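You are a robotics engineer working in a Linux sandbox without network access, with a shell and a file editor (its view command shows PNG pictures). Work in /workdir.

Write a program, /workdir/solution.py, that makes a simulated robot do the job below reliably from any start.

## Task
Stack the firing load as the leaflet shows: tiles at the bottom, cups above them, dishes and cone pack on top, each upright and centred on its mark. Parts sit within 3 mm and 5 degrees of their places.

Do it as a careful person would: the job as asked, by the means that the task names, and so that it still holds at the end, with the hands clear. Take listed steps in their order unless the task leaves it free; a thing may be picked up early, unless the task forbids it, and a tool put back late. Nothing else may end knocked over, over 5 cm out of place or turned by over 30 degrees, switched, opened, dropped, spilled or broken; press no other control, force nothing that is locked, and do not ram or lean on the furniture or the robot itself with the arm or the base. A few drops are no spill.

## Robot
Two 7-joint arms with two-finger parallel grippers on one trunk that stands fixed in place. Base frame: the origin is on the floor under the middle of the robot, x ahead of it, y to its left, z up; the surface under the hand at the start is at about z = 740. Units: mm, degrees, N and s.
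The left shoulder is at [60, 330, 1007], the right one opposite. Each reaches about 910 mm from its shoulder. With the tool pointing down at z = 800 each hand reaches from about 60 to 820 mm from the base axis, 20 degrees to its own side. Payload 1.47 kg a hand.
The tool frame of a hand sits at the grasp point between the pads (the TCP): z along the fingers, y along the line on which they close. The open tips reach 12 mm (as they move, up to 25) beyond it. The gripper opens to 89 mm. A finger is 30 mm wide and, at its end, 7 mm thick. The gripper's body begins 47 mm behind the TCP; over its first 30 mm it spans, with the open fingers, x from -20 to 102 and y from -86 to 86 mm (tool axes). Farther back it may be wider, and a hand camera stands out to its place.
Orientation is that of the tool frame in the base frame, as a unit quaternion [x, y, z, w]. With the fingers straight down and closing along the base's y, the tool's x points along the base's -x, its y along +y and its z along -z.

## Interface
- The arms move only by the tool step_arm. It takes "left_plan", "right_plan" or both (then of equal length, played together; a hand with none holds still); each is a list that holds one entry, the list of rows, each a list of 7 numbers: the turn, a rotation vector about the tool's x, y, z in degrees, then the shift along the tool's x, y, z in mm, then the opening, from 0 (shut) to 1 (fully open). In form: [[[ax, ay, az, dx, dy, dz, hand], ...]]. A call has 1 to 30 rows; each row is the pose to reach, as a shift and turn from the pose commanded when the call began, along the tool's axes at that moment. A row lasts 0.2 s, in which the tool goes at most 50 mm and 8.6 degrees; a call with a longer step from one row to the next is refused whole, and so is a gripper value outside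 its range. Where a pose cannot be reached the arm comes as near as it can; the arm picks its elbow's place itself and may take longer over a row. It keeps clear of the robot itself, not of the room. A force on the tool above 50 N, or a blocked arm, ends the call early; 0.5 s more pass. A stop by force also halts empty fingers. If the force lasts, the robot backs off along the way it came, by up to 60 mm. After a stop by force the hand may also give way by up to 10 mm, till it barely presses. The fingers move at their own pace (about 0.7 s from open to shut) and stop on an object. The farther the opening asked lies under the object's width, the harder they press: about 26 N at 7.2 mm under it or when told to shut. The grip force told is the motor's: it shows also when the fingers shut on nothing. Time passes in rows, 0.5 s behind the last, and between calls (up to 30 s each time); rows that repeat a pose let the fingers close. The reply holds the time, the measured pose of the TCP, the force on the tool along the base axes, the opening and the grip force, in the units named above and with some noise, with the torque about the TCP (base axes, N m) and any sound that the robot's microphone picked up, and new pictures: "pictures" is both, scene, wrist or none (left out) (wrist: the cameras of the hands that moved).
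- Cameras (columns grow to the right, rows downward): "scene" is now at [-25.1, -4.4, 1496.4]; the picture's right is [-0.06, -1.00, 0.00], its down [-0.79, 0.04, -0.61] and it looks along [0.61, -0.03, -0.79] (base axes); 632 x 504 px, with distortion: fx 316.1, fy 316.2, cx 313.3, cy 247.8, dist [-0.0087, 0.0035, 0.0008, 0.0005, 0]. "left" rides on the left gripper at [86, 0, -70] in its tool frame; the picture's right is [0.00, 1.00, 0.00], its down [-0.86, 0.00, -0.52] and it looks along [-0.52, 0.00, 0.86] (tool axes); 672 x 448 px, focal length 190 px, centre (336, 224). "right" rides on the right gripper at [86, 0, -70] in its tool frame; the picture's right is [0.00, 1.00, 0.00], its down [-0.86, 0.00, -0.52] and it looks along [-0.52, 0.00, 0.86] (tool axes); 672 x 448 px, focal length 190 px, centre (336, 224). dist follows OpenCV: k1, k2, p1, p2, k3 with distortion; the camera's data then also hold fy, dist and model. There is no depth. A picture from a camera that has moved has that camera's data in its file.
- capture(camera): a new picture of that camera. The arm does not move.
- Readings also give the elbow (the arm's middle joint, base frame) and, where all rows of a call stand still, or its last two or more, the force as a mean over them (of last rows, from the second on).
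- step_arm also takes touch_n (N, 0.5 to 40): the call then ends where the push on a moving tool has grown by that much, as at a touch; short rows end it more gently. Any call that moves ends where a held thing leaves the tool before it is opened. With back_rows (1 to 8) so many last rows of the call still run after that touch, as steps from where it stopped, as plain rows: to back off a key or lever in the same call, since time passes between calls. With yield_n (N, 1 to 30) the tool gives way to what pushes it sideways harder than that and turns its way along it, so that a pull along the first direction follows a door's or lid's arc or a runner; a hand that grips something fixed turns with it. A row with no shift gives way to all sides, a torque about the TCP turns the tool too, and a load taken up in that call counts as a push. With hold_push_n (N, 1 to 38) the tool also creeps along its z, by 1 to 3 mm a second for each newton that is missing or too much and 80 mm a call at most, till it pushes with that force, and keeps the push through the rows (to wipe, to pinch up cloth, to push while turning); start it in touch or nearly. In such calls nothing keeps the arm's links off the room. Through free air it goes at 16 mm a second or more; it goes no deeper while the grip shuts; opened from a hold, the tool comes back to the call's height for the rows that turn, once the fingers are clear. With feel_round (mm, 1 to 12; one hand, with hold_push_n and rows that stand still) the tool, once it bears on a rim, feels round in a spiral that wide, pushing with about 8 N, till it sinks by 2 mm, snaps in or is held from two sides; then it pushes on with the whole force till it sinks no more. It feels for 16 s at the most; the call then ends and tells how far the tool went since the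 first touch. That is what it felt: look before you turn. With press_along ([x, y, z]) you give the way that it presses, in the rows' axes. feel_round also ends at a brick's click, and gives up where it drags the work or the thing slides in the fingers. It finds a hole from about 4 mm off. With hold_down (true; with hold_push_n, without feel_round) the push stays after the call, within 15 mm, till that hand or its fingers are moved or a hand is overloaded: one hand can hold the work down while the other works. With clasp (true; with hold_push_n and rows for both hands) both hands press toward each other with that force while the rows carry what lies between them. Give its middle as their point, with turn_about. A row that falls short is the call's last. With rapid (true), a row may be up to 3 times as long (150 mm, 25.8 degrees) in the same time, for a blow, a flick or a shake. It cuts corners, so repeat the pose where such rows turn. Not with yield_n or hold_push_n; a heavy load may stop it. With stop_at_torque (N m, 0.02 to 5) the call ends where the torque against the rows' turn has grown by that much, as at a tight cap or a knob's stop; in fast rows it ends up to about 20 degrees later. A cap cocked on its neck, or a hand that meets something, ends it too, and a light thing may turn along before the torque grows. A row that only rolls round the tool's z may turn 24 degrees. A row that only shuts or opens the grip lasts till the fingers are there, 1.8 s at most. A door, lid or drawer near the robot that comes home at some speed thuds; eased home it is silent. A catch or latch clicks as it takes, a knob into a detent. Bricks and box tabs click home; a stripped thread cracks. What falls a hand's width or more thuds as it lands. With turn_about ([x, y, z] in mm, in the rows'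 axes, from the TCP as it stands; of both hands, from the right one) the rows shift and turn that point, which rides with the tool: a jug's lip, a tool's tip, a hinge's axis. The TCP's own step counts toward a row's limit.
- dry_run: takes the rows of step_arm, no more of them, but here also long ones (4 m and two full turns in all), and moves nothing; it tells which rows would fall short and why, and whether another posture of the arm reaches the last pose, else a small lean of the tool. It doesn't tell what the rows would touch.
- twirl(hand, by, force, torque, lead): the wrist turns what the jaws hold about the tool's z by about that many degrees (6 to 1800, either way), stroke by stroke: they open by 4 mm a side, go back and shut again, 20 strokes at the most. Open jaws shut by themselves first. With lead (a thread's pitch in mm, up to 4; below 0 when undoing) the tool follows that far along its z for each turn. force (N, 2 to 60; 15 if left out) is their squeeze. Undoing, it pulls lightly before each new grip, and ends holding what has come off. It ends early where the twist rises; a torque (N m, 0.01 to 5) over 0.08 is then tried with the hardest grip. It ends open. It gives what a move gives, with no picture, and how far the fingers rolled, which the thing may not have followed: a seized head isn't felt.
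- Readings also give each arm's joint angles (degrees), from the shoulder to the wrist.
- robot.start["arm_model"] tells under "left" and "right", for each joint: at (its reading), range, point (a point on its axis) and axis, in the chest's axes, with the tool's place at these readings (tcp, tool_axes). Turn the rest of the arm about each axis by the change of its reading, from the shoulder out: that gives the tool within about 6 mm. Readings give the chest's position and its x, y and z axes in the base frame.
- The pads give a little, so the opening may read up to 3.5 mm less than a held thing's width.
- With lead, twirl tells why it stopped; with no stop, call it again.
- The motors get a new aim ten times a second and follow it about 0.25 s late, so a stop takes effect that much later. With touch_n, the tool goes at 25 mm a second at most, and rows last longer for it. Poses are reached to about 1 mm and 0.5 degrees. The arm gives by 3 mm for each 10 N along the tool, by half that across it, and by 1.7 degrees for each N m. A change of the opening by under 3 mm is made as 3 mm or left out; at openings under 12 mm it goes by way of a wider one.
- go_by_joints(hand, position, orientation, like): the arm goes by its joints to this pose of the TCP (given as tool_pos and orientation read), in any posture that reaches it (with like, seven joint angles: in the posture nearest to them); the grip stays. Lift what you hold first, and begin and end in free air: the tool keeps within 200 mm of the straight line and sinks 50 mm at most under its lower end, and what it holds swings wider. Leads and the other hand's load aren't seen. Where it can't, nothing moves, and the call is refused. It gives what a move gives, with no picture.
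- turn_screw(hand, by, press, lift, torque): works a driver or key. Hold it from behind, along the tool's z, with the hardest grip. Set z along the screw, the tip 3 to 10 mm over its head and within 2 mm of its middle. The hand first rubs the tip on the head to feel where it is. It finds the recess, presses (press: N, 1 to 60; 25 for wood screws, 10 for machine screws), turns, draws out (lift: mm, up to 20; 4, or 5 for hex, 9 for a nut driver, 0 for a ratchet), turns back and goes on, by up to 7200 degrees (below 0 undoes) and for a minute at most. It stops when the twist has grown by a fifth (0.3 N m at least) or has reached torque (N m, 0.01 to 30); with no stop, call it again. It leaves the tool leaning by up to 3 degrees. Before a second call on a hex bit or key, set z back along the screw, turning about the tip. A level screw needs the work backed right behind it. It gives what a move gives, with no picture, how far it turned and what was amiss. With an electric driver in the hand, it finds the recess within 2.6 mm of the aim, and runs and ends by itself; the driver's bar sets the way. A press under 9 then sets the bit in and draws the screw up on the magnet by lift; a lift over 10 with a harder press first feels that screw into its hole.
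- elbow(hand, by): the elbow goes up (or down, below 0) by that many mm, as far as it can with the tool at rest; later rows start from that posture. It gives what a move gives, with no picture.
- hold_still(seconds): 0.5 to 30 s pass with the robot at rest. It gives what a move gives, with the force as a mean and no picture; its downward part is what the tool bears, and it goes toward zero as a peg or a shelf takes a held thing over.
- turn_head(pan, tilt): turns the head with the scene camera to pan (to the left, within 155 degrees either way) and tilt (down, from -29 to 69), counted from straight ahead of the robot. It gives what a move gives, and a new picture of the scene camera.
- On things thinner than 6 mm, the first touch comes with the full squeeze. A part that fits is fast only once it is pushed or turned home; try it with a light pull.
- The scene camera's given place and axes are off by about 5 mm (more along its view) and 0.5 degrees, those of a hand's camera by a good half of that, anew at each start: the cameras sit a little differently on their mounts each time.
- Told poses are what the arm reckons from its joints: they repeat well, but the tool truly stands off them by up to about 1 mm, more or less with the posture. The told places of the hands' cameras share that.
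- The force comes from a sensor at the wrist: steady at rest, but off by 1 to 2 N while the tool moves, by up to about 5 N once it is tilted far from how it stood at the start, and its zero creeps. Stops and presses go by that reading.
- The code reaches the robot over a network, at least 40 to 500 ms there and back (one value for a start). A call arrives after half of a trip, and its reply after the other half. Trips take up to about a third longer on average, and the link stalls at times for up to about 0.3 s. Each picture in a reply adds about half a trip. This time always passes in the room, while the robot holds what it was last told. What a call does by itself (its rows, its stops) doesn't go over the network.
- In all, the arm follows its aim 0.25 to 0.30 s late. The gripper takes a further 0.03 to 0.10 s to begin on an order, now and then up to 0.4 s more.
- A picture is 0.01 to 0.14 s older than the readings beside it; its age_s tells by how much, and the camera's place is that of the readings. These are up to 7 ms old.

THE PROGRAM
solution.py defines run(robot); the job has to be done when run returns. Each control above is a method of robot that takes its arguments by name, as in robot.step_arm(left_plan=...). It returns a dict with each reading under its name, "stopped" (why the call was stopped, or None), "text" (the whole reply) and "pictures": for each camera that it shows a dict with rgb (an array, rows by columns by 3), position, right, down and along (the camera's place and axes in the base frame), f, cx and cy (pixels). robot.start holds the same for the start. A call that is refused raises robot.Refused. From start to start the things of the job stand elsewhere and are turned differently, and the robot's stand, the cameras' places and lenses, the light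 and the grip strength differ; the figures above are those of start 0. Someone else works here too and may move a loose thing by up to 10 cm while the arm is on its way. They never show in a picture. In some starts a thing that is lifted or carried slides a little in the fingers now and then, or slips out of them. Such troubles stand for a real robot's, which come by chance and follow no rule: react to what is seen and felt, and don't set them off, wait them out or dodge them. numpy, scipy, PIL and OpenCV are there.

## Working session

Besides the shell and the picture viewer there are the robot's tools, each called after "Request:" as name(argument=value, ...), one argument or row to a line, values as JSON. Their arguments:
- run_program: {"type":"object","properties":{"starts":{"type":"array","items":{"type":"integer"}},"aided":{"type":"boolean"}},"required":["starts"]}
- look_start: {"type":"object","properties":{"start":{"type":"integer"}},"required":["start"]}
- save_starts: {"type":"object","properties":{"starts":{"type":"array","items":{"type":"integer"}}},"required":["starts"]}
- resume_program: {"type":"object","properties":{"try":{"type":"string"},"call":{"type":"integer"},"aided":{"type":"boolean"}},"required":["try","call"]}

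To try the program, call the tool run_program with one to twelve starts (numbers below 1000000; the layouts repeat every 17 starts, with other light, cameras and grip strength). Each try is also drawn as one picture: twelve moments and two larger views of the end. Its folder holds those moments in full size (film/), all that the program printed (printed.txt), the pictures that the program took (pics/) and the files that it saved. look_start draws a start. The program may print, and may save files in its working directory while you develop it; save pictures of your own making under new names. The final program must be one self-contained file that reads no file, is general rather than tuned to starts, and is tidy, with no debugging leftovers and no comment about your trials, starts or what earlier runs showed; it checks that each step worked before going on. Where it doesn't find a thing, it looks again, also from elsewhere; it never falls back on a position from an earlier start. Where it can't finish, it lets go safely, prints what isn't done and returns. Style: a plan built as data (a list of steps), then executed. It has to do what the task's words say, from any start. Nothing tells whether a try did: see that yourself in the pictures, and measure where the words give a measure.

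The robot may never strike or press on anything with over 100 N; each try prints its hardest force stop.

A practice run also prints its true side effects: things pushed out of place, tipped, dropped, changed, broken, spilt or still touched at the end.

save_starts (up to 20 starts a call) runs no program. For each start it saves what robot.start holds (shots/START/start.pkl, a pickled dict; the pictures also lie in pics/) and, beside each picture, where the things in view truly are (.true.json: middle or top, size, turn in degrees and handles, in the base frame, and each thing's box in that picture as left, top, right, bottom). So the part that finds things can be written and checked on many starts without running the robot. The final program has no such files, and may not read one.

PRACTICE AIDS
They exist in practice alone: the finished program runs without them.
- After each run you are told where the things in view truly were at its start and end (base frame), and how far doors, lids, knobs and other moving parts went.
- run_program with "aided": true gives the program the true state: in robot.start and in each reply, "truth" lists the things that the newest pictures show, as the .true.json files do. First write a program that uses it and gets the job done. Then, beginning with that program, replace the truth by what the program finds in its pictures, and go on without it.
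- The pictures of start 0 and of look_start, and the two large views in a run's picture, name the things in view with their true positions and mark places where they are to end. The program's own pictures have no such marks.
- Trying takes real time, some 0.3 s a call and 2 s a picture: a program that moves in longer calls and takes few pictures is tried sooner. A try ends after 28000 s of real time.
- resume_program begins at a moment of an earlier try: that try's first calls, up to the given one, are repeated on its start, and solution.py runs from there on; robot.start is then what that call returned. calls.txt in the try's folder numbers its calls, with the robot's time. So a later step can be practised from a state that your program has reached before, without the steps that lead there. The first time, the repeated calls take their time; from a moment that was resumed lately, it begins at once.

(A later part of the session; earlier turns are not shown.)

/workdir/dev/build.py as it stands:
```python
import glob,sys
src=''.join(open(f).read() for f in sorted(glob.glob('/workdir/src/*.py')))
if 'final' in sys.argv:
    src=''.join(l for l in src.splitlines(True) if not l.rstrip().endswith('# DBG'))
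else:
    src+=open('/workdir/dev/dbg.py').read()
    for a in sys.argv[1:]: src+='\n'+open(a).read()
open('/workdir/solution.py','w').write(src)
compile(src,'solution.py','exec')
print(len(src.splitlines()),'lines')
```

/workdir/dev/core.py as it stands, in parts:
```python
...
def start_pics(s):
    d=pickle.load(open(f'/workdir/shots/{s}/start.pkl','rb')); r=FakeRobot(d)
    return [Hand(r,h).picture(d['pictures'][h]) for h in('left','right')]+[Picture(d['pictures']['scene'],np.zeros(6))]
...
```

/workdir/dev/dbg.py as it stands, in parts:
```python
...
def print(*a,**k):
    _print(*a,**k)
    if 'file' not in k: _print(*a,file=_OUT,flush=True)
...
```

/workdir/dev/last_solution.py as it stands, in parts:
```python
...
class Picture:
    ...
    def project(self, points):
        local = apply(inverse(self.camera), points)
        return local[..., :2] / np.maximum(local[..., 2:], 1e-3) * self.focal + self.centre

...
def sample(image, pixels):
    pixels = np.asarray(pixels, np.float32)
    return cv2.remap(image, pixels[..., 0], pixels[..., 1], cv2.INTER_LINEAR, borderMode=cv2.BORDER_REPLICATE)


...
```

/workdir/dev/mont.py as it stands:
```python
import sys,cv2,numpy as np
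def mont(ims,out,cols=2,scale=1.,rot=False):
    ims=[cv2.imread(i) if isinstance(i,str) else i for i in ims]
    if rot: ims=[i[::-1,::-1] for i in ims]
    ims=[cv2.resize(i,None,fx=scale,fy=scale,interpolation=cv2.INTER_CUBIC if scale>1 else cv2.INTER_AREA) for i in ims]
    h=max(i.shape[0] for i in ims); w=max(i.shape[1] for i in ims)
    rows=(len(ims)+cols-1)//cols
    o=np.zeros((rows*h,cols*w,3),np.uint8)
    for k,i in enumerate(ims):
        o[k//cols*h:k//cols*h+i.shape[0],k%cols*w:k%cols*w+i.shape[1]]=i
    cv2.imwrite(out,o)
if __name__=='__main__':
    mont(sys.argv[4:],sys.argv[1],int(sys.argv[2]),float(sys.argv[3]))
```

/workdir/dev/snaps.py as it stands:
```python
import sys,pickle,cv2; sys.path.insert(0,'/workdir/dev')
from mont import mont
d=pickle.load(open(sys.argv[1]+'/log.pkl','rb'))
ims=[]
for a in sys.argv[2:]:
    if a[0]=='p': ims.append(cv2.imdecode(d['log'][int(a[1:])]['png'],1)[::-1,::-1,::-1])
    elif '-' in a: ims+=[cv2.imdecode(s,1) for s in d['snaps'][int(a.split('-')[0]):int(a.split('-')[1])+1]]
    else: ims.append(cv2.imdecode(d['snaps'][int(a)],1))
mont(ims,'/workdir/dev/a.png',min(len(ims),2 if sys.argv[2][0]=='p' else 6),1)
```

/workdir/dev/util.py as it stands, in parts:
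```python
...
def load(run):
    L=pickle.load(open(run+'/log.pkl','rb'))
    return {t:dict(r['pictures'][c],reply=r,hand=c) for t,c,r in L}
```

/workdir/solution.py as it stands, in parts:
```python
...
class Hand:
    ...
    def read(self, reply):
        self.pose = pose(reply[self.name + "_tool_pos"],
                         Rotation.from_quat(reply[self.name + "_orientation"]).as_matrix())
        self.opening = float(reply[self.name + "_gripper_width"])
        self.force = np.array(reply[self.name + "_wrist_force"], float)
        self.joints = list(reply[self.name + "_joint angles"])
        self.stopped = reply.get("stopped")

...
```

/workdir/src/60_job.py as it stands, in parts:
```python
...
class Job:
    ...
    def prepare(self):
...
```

View /workdir/runs/010_start5/film.png

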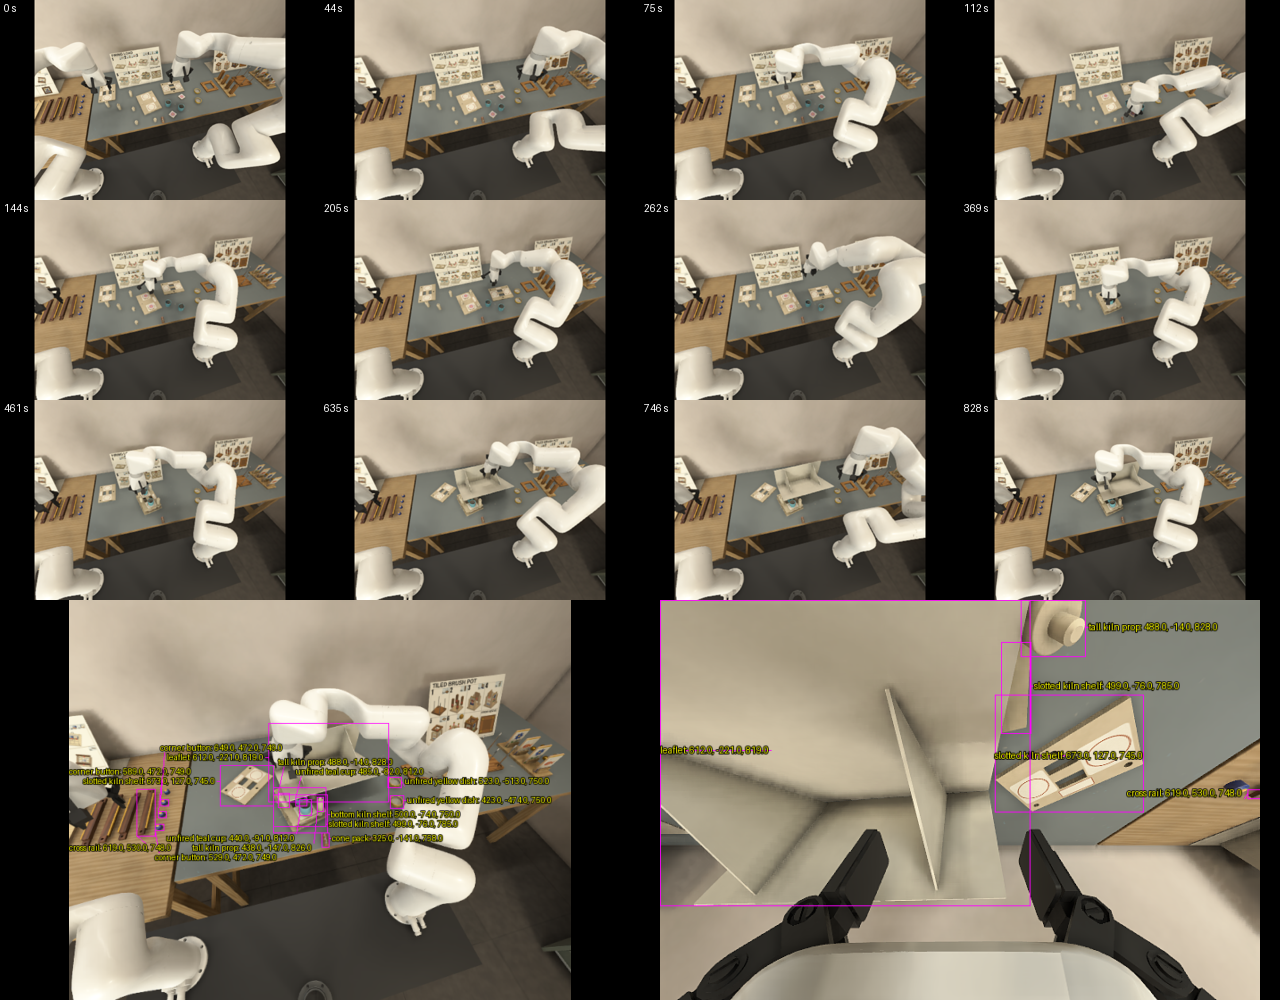

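```bash
cd /workdir; sed -n 266,286p runs/010_start5/notes.txt | cut -c1-220; python3 - <<'E'
import pickle
d=pickle.load(open('runs/010_start5/log.pkl','rb'))
for i,e in enumerate(d['log']):
    if 118<i<136: print(i,e['hand'],e['tag'],e['tool'][:3,3].round(),[(t['centre'],t['size'],t['yaw'],t['tilt']) for t in e['truth'] if t['name']=='leaflet'])
print({t['name'] for e in d['log'] for t in e['truth']})
E
```

```text
right stopped: stopped in row 7 (right hand): the force on the tool changed by as much as was asked; the commanded pose now lies on the row's line, as far along as the tool got [501.9 -14.2 839.9] [0.  0.  0.1]
down [-0.45  0.47  4.2 ] [0.  0.  0.1]
measure tall prop [500.77 -15.24 790.64] -167.36 moved [-0.92  0.18  0.  ] 0.36 0.95 | true [500.0, -14.0, 826.0] yaw -133.0 tilt 0 d [-1.7  1.4 -0.6]
   snap 99 pic 125
===== the top shelf on the tall props left 1.02 0.00 180.00 12.64
measure slotted shelf [513.08 -67.46 780.64] -167.37 moved [-0.44  0.66  0.  ] 0.97 0.73 | true [513.0, -67.0, 785.0] yaw -167.0 tilt 0 d [-0.5  1.1 -0.6]
   snap 100 pic 126
measure slotted shelf [696.99 269.11 740.64] -0.29 moved [0.99 0.11 0.  ] 1.00 0.88 | true [696.0, 269.0, 745.0] yaw 0.0 tilt 0 d [ 0.   0.  -0.6]
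   snap 101 pic 127
measure slotted shelf [697.13 268.88 740.64] -0.28 moved [ 0.15 -0.23  0.  ] 0.97 0.78 | true [696.0, 269.0, 745.0] yaw 0.0 tilt 0 d [-1.  -0.1 -0.6]
   snap 102 pic 128
gripped 24.20 [ 0.  -0.1  0.6] [-0.07  0.22 26.96]
measure slotted shelf [697.01 269.08 740.64] -0.25 moved [-0.12  0.2   0.  ] 0.94 0.75 | true [696.0, 270.0, 745.0] yaw 0.0 tilt 0 d [-1.1  1.1 -0.6]
   snap 103 pic 129
in hand [-0.19  0.02 26.96]
hold slotted shelf [-0.02  0.    0.26] [ 0.   -0.06 -0.  ] 0.89 0.75 24.20 | true [697.0, 270.0, 760.0] yaw 0.0 tilt 0 d [-0.2  0.6 -0.3]
   snap 104 pic 130
left stopped: stopped in row 20 (left hand): the held thing left the tool; the commanded pose is now the measured one [596.9  87.6 895.9] [ 0.  -0.3  0.1]
SETBACK the left hand stopped on its way: stopped in row 20 (left hand): the held thing left the tool; the commanded pose is now the measured one
TILTED {'name': 'tall kiln prop', 'centre': [605.0, -405.0, 752.0], 'size': [24.0, 24.0, 72.0], 'yaw': 103.0, 'tilt': 90, 'foot_top_z': [738.0, 766.0]}
TILTED {'name': 'tall kiln prop', 'centre': [488.0, -14.0, 828.0], 'size': [24.0, 24.0, 72.0], 'yaw': -131.0, 'tilt': 14, 'foot_top_z': [789.0, 866.0]}
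119 right gripped [616.  64. 786.] []
120 right lifted [616.  64. 801.] []
121 right over [502. -15. 862.] []
122 right aligned [502. -14. 845.] []
123 right down [502. -14. 840.] []
124 right open [502. -14. 840.] []
125 right after [502. -14. 914.] []
126 left review [514. -68. 908.] []
127 left hover [696. 269. 813.] []
128 left round [697. 269. 767.] []
129 left gripped [697. 269. 768.] []
130 left lifted [697. 269. 782.] []
131 left dropped [597.  88. 896.] []
132 left  [500. 381. 970.] []
133 left  [600. 330. 951.] []
134 left  [600. 260. 940.] []
135 left  [561. 150. 940.] []
{'unfired pink tile', 'unfired yellow dish', 'cone pack', 'short kiln prop', 'tall kiln prop', 'slotted kiln shelf', 'unfired teal cup', 'bottom kiln shelf'}
```

```bash
cd /workdir; python3 dev/snaps.py runs/010_start5 p126 p130 p131 p137 p5 p11
```

```text
(no output)
```

View /workdir/dev/a.png

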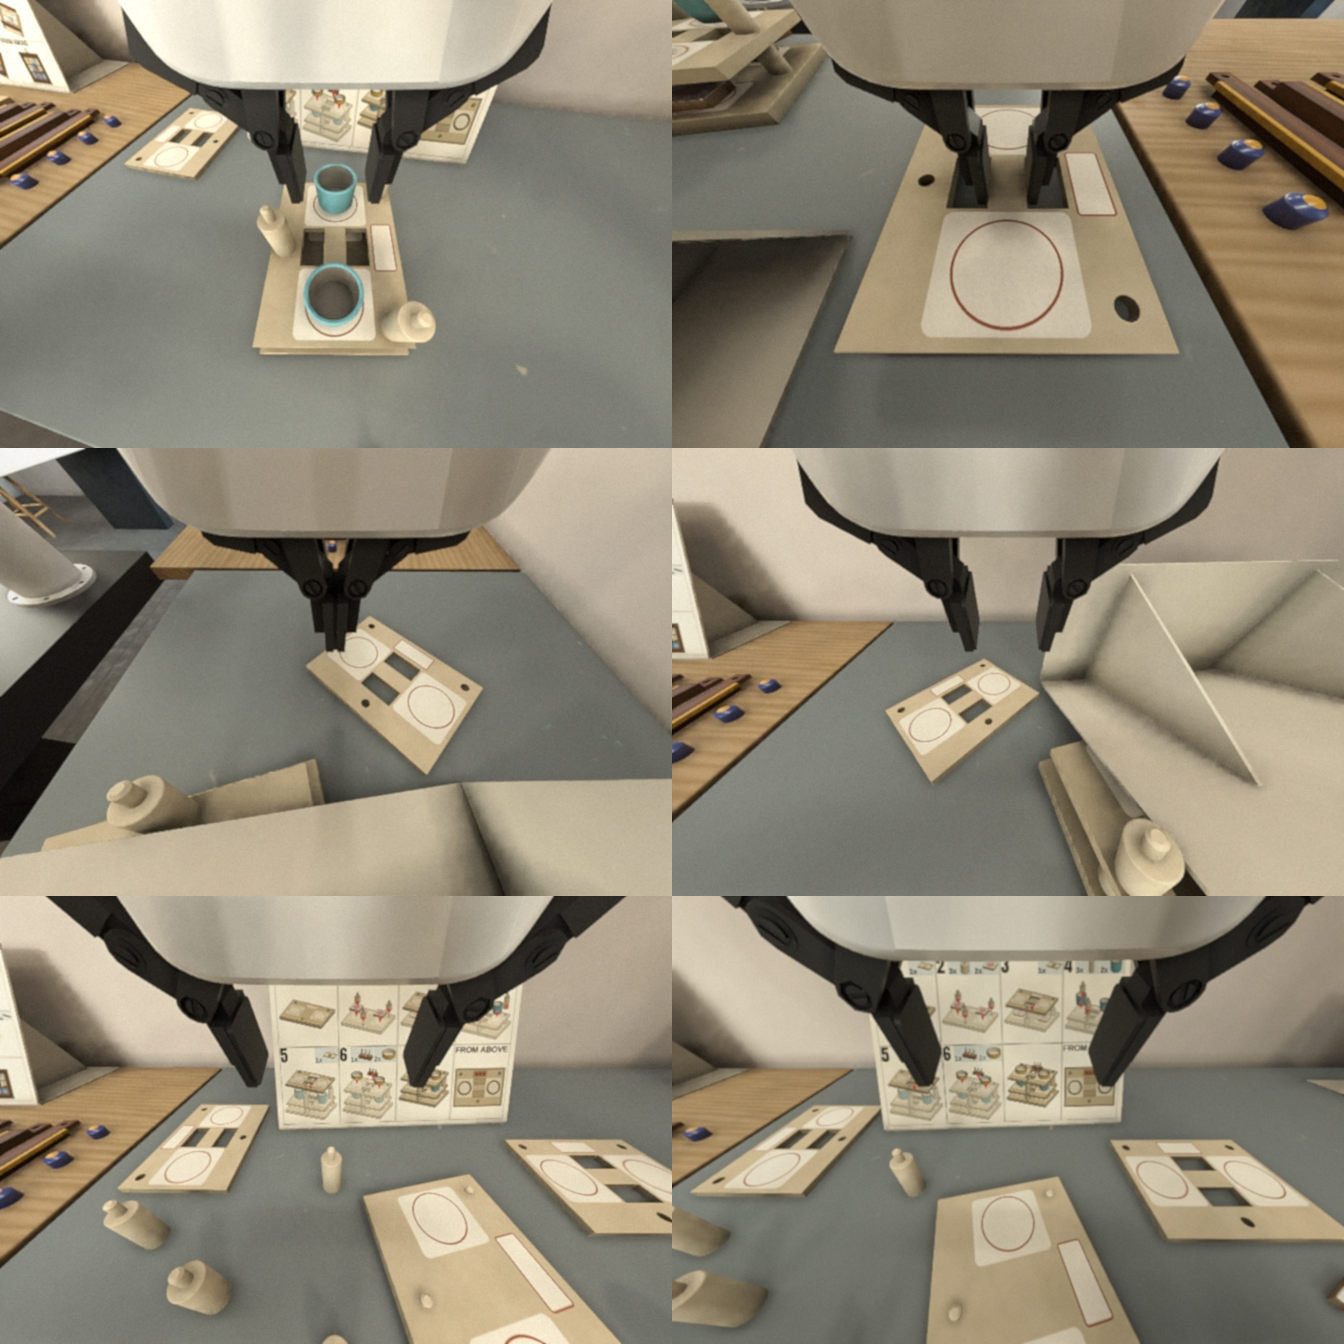

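```bash
cd /workdir; ls -ld --time-style=full-iso runs/010*/log.pkl runs/010*/solution.py runs/010*/pics/001* | cut -c24-; for s in 1 2 3; do echo == $s; grep -E "^down|calibr|SLID" runs/010_start$s/notes.txt | cut -c1-100 | tr '\n' ';'; echo; done; cat > dev/acc.py <<'E'
import sys; sys.path.insert(0,'/workdir/dev')
from core import *
import re,collections
for run in sys.argv[1:]:
    print(run)
    L=open(run+'/notes.txt').read().splitlines()
    for l in L:
        if l.startswith('hold'):
            m=re.match(r'hold (.*?) (\[.*?\]) (\[.*?\]) (\S+) (\S+) (\S+) .*tilt (\d+) d (.*)',l)
            if m: print('  ',*m.groups())
E
python3 dev/acc.py runs/010_start2 | awk 'NR%3==1'
```

```text
t 61437510 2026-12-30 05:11:02.762851501 +0000 runs/010_start1/log.pkl
t    54956 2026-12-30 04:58:18.064582746 +0000 runs/010_start1/solution.py
t 55602958 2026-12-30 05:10:29.586852991 +0000 runs/010_start2/log.pkl
t    54956 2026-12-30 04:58:24.327036287 +0000 runs/010_start2/solution.py
t 65875227 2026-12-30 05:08:58.798857068 +0000 runs/010_start3/log.pkl
t    54956 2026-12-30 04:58:26.099798129 +0000 runs/010_start3/solution.py
t 74590676 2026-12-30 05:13:00.590846210 +0000 runs/010_start5/log.pkl
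t    54956 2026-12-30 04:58:25.864100823 +0000 runs/010_start5/solution.py
== 1
calibrated 740.54 [ 2.09 -0.42  2.57  0.11  0.22 -0.18] [ 2.11 -0.74  4.81 -0.18  0.11 -0.37] 28 0.2;down [ 0.69 -0.82  0.  ] [0.  0.4 0.4];down [-0.29  0.28  0.1 ] [-0.3 -0.2  0.3];down [ 0.45 -0.04  0.  ] [-0.4  0.4  0.1];down [ 0.17 -0.42  3.8 ] [-0.5 -0.1  0. ];down [ 0.91 -0.13  0.1 ] [-0.4  0.1  0.2];down [ 0.29  0.09 -0.1 ] [ 0.3  0.1 -2.8];down [-0.08 -0.32  0.  ] [ 0.1 -0.1  0.5];down [ 0.55 -0.38 -0.2 ] [-0.5  0.2  0. ];down [ 0.16 -0.52  0.4 ] [0.3 0.6 0.1];down [-0.56 -0.93  0.2 ] [ 0.3  0.3 -0.2];down [0.12 0.23 0.1 ] [ 0.1 -0.4  0. ];down [ 0.13 -0.04 -0.3 ] [ 0.4  0.5 -3. ];down [ 0.56 -0.11 -0.1 ] [0.  0.3 0.2];down [-0.04 -0.29 -0.1 ] [0.  0.3 0.4];down [-0.33  0.04  0.3 ] [-0.2  0.5  0.2];
== 2
calibrated 741.02 [ 3.07  3.11 -3.8  -0.25  0.01  0.17] [ 2.83 -1.51  4.66 -0.24 -0.3   0.07] 26 0.3;down [ 0.11 -0.04  0.  ] [ 0.  -0.2  0.4];down [ 0.66  0.07 -0.1 ] [-0.2  0.   0.2];down [ 0.1  -0.92  0.  ] [0.2 0.  0.2];down [ 0.12 -0.46 -0.1 ] [ 0.  -0.3  0.3];down [-0.07 -0.5  -0.4 ] [-0.7 -0.3  0.7];down [ 0.28  0.08 -0.1 ] [ 0.  -0.1 -2.8];down [ 0.29 -0.42 -0.1 ] [ 0.  -0.4  0.6];down [ 0.28 -0.06  0.2 ] [-0.4 -0.2  0.3];down [0.38 0.31 4.1 ] [-0.6  0.2 -0.2];down [ 0.27 -0.94 -0.2 ] [-0.4  0.   0.4];down [-0.34  0.62  2.8 ] [-0.2  0.1 -0.3];down [ 0.5  -0.06  0.3 ] [-0.8 -0.4 -2.8];down [ 0.18 -0.02  0.1 ] [-0.5 -0.1  0.4];down [-0.36 -0.58  0.  ] [0.1 0.1 0.7];down [ 0.51 -0.27  0.  ] [ 0.2 -0.2  0.6];
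== 3
calibrated 740.43 [ 3.55 -0.06 -0.29 -0.2   0.32  0.21] [-1.09  1.26  1.79 -0.08 -0.48  0.04] 26 0.3;down [ 0.82  0.66 -0.1 ] [-0.1 -0.3  1. ];down [0.62 0.22 0.1 ] [0.2 0.2 0.6];down [0.1  0.03 0.  ] [-0.2  0.1  0.6];down [ 0.34 -0.01 -0.1 ] [-0.1  0.1  0.5];down [-0.34  0.06 -0.1 ] [-0.4 -0.4  0.1];down [0.73 0.16 0.  ] [ 0.   0.  -1.9];down [-0.25  0.1  -0.1 ] [0.5 0.1 0.5];down [0.88 0.32 0.2 ] [0.4 0.1 0.2];down [-0.26  0.64  0.  ] [ 0.2 -0.2  0.3];down [-0.17  0.05  2.3 ] [0.5 0.2 0.6];down [-0.64 -0.49 -0.1 ] [ 0.  -0.3  0.2];down [-0.49 -0.48  0.  ] [ 0.4 -0.6 -3.6];down [-0.41  0.08  0.1 ] [ 0.1 -0.1  0.9];down [-0.25  0.11  0.3 ] [0.3 0.2 0.7];down [0.14 0.44 0.1 ] [0.8 0.3 0.6];
runs/010_start2
   tile [-0.93  0.    1.1 ] [ 0.    1.64 -0.  ] 0.82 0.80 46.00 0 [ 0.9  0.3 -1. ]
   tile [-2.06  0.    1.92] [ 0.   -1.45 -0.01] 0.74 0.79 46.00 1 [ 0.8  1.3 -0.2]
   short prop [-3.2   0.    3.03] [0.   0.92 0.  ] 0.58 0.59 23.90 0 [ 1.6 -0.2 -0.5]
   short prop [-1.56  0.    2.49] [-0.35 -1.3  -0.  ] 0.74 0.60 23.90 0 [ 0.4  0.8 -0.7]
   short prop [-1.94  0.    1.79] [-0.67  0.38  0.  ] 0.69 0.58 23.60 0 [ 1.3  0.5 -0.7]
   slotted shelf [ 0.83  0.   -0.18] [-0.    0.53 -0.  ] 0.46 0.73 23.90 0 [-0.5 -0.2 -1.3]
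   cup [ 1.1  -0.   -0.47] [ 0.18  0.67 -0.  ] 0.96 0.58 44.50 0 [ 1.4 -0.3 -0.6]
   cup [ 0.33 -0.    0.24] [0.   0.97 0.  ] 0.90 0.60 44.80 0 [ 1.2 -0.7 -1.3]
   tall prop [-1.16 -0.    2.07] [0.   1.18 0.  ] 0.63 0.55 23.90 0 [ 1.4 -0.4 -1. ]
   tall prop [-1.82 -0.    2.15] [-0.73 -0.42  0.  ] 0.66 0.55 23.60 0 [ 0.3  1.1 -1.2]
   tall prop [-1.95  0.    2.21] [-0.27  1.01  0.  ] 0.68 0.51 23.60 0 [ 1.1  0.1 -0.2]
   slotted shelf [1.36 0.   0.27] [0.   0.24 0.  ] 0.96 0.71 23.90 0 [-0.1  0.5 -1.1]
   cone pack [ 3.95  0.   -9.3 ] [0.03 2.49 0.  ] 0.43 0.66 18.10 0 [-1.7  1.1 -1.2]
   dish [ 0.27 -0.   -0.25] [-0.01 -0.05  0.  ] 0.93 0.68 52.80 0 [ 0.8 -1.5 -1.1]
   dish [-0.19  0.    0.81] [0.16 0.16 0.  ] 0.95 0.64 53.60 0 [ 2.1 -0.2 -0.6]ls: cannot access 'runs/010*/pics/001*': No such file or directory
```

```bash
cd /workdir; cat > dev/ortho0.py <<'E'
import sys; sys.path.insert(0,'/workdir/dev')
from core import *
ims=[]
for s in range(17):
    p=start_pics(s)[2]
    xs=np.arange(1100,200,-4.); ys=np.arange(700,-700,-4.)
    G=np.stack(np.meshgrid(xs,ys,indexing='ij'),-1); G=np.concatenate([G,np.full(G.shape[:2]+(1,),740.)],-1)
    im=np.ascontiguousarray(sample(p.rgb,p.project(G))[:,:,::-1])
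    for x in (700,800,900): cv2.line(im,(0,(1100-x)//4),(im.shape[1],(1100-x)//4),(0,0,255) if x==700 else (0,255,255),1)
    cv2.putText(im,str(s),(3,15),0,.6,(255,0,0),2); ims.append(im)
mont(ims,'dev/a.png',4,1)
E
python3 dev/ortho0.py
```

```text
(no output)
```

View /workdir/dev/a.png

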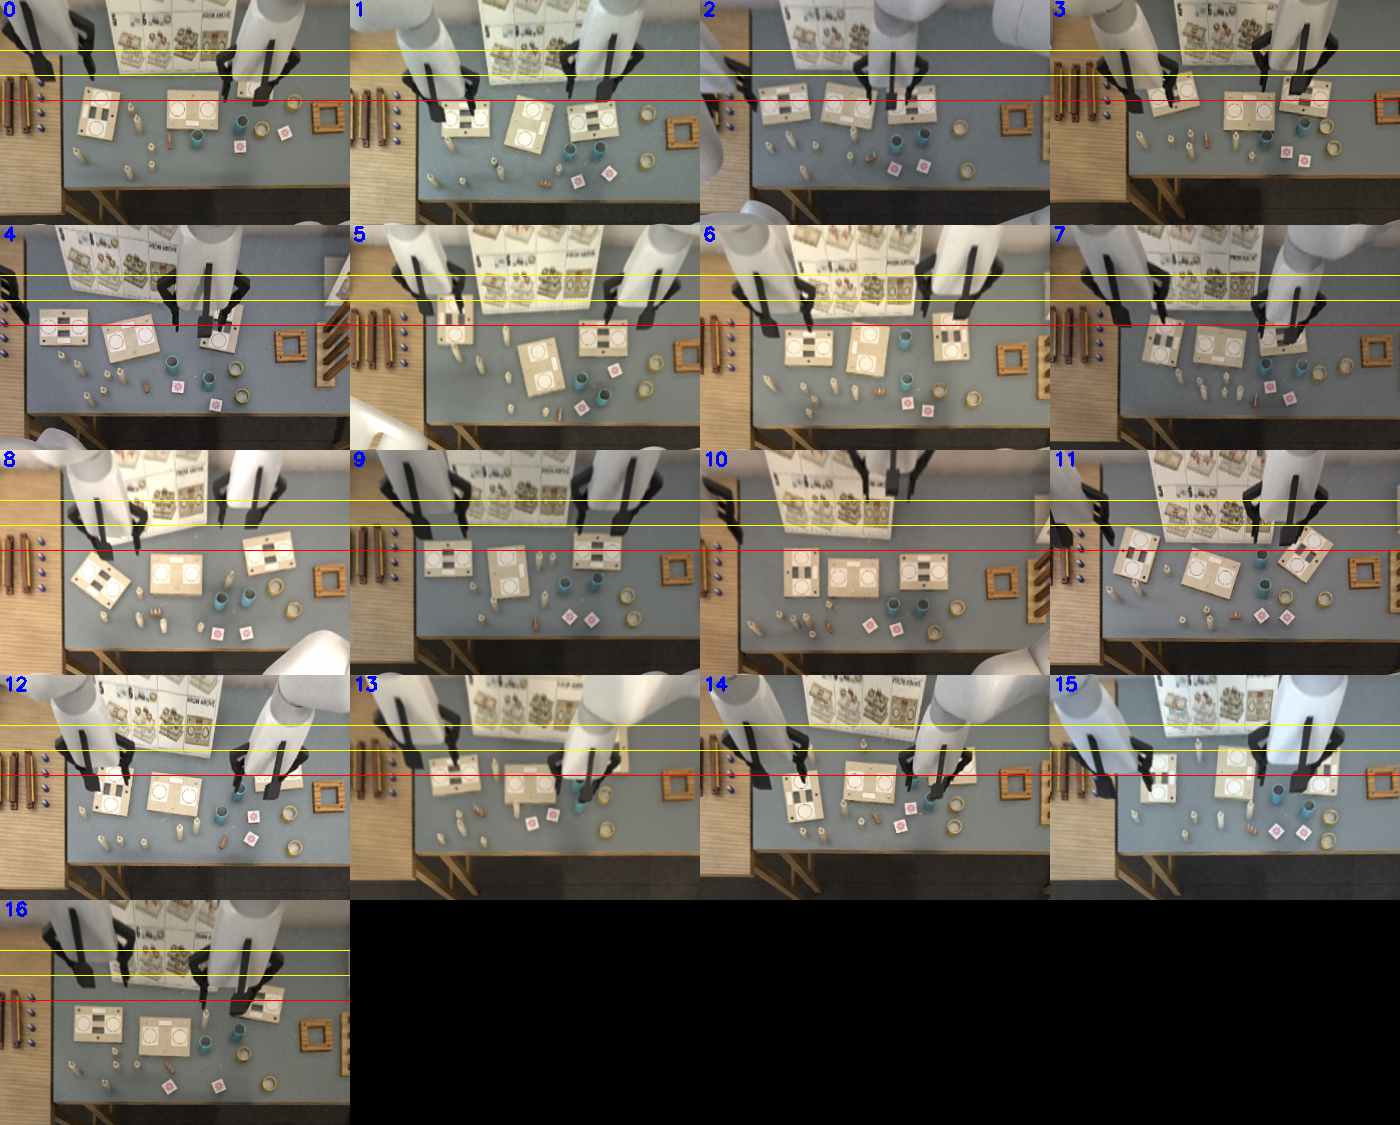

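```bash
cd /workdir; cat > dev/ex5.py <<'E'
def _run(robot):
    job=Job(robot); job.prepare()
E
python3 dev/build.py dev/ex5.py
```

```text
1220 lines
```

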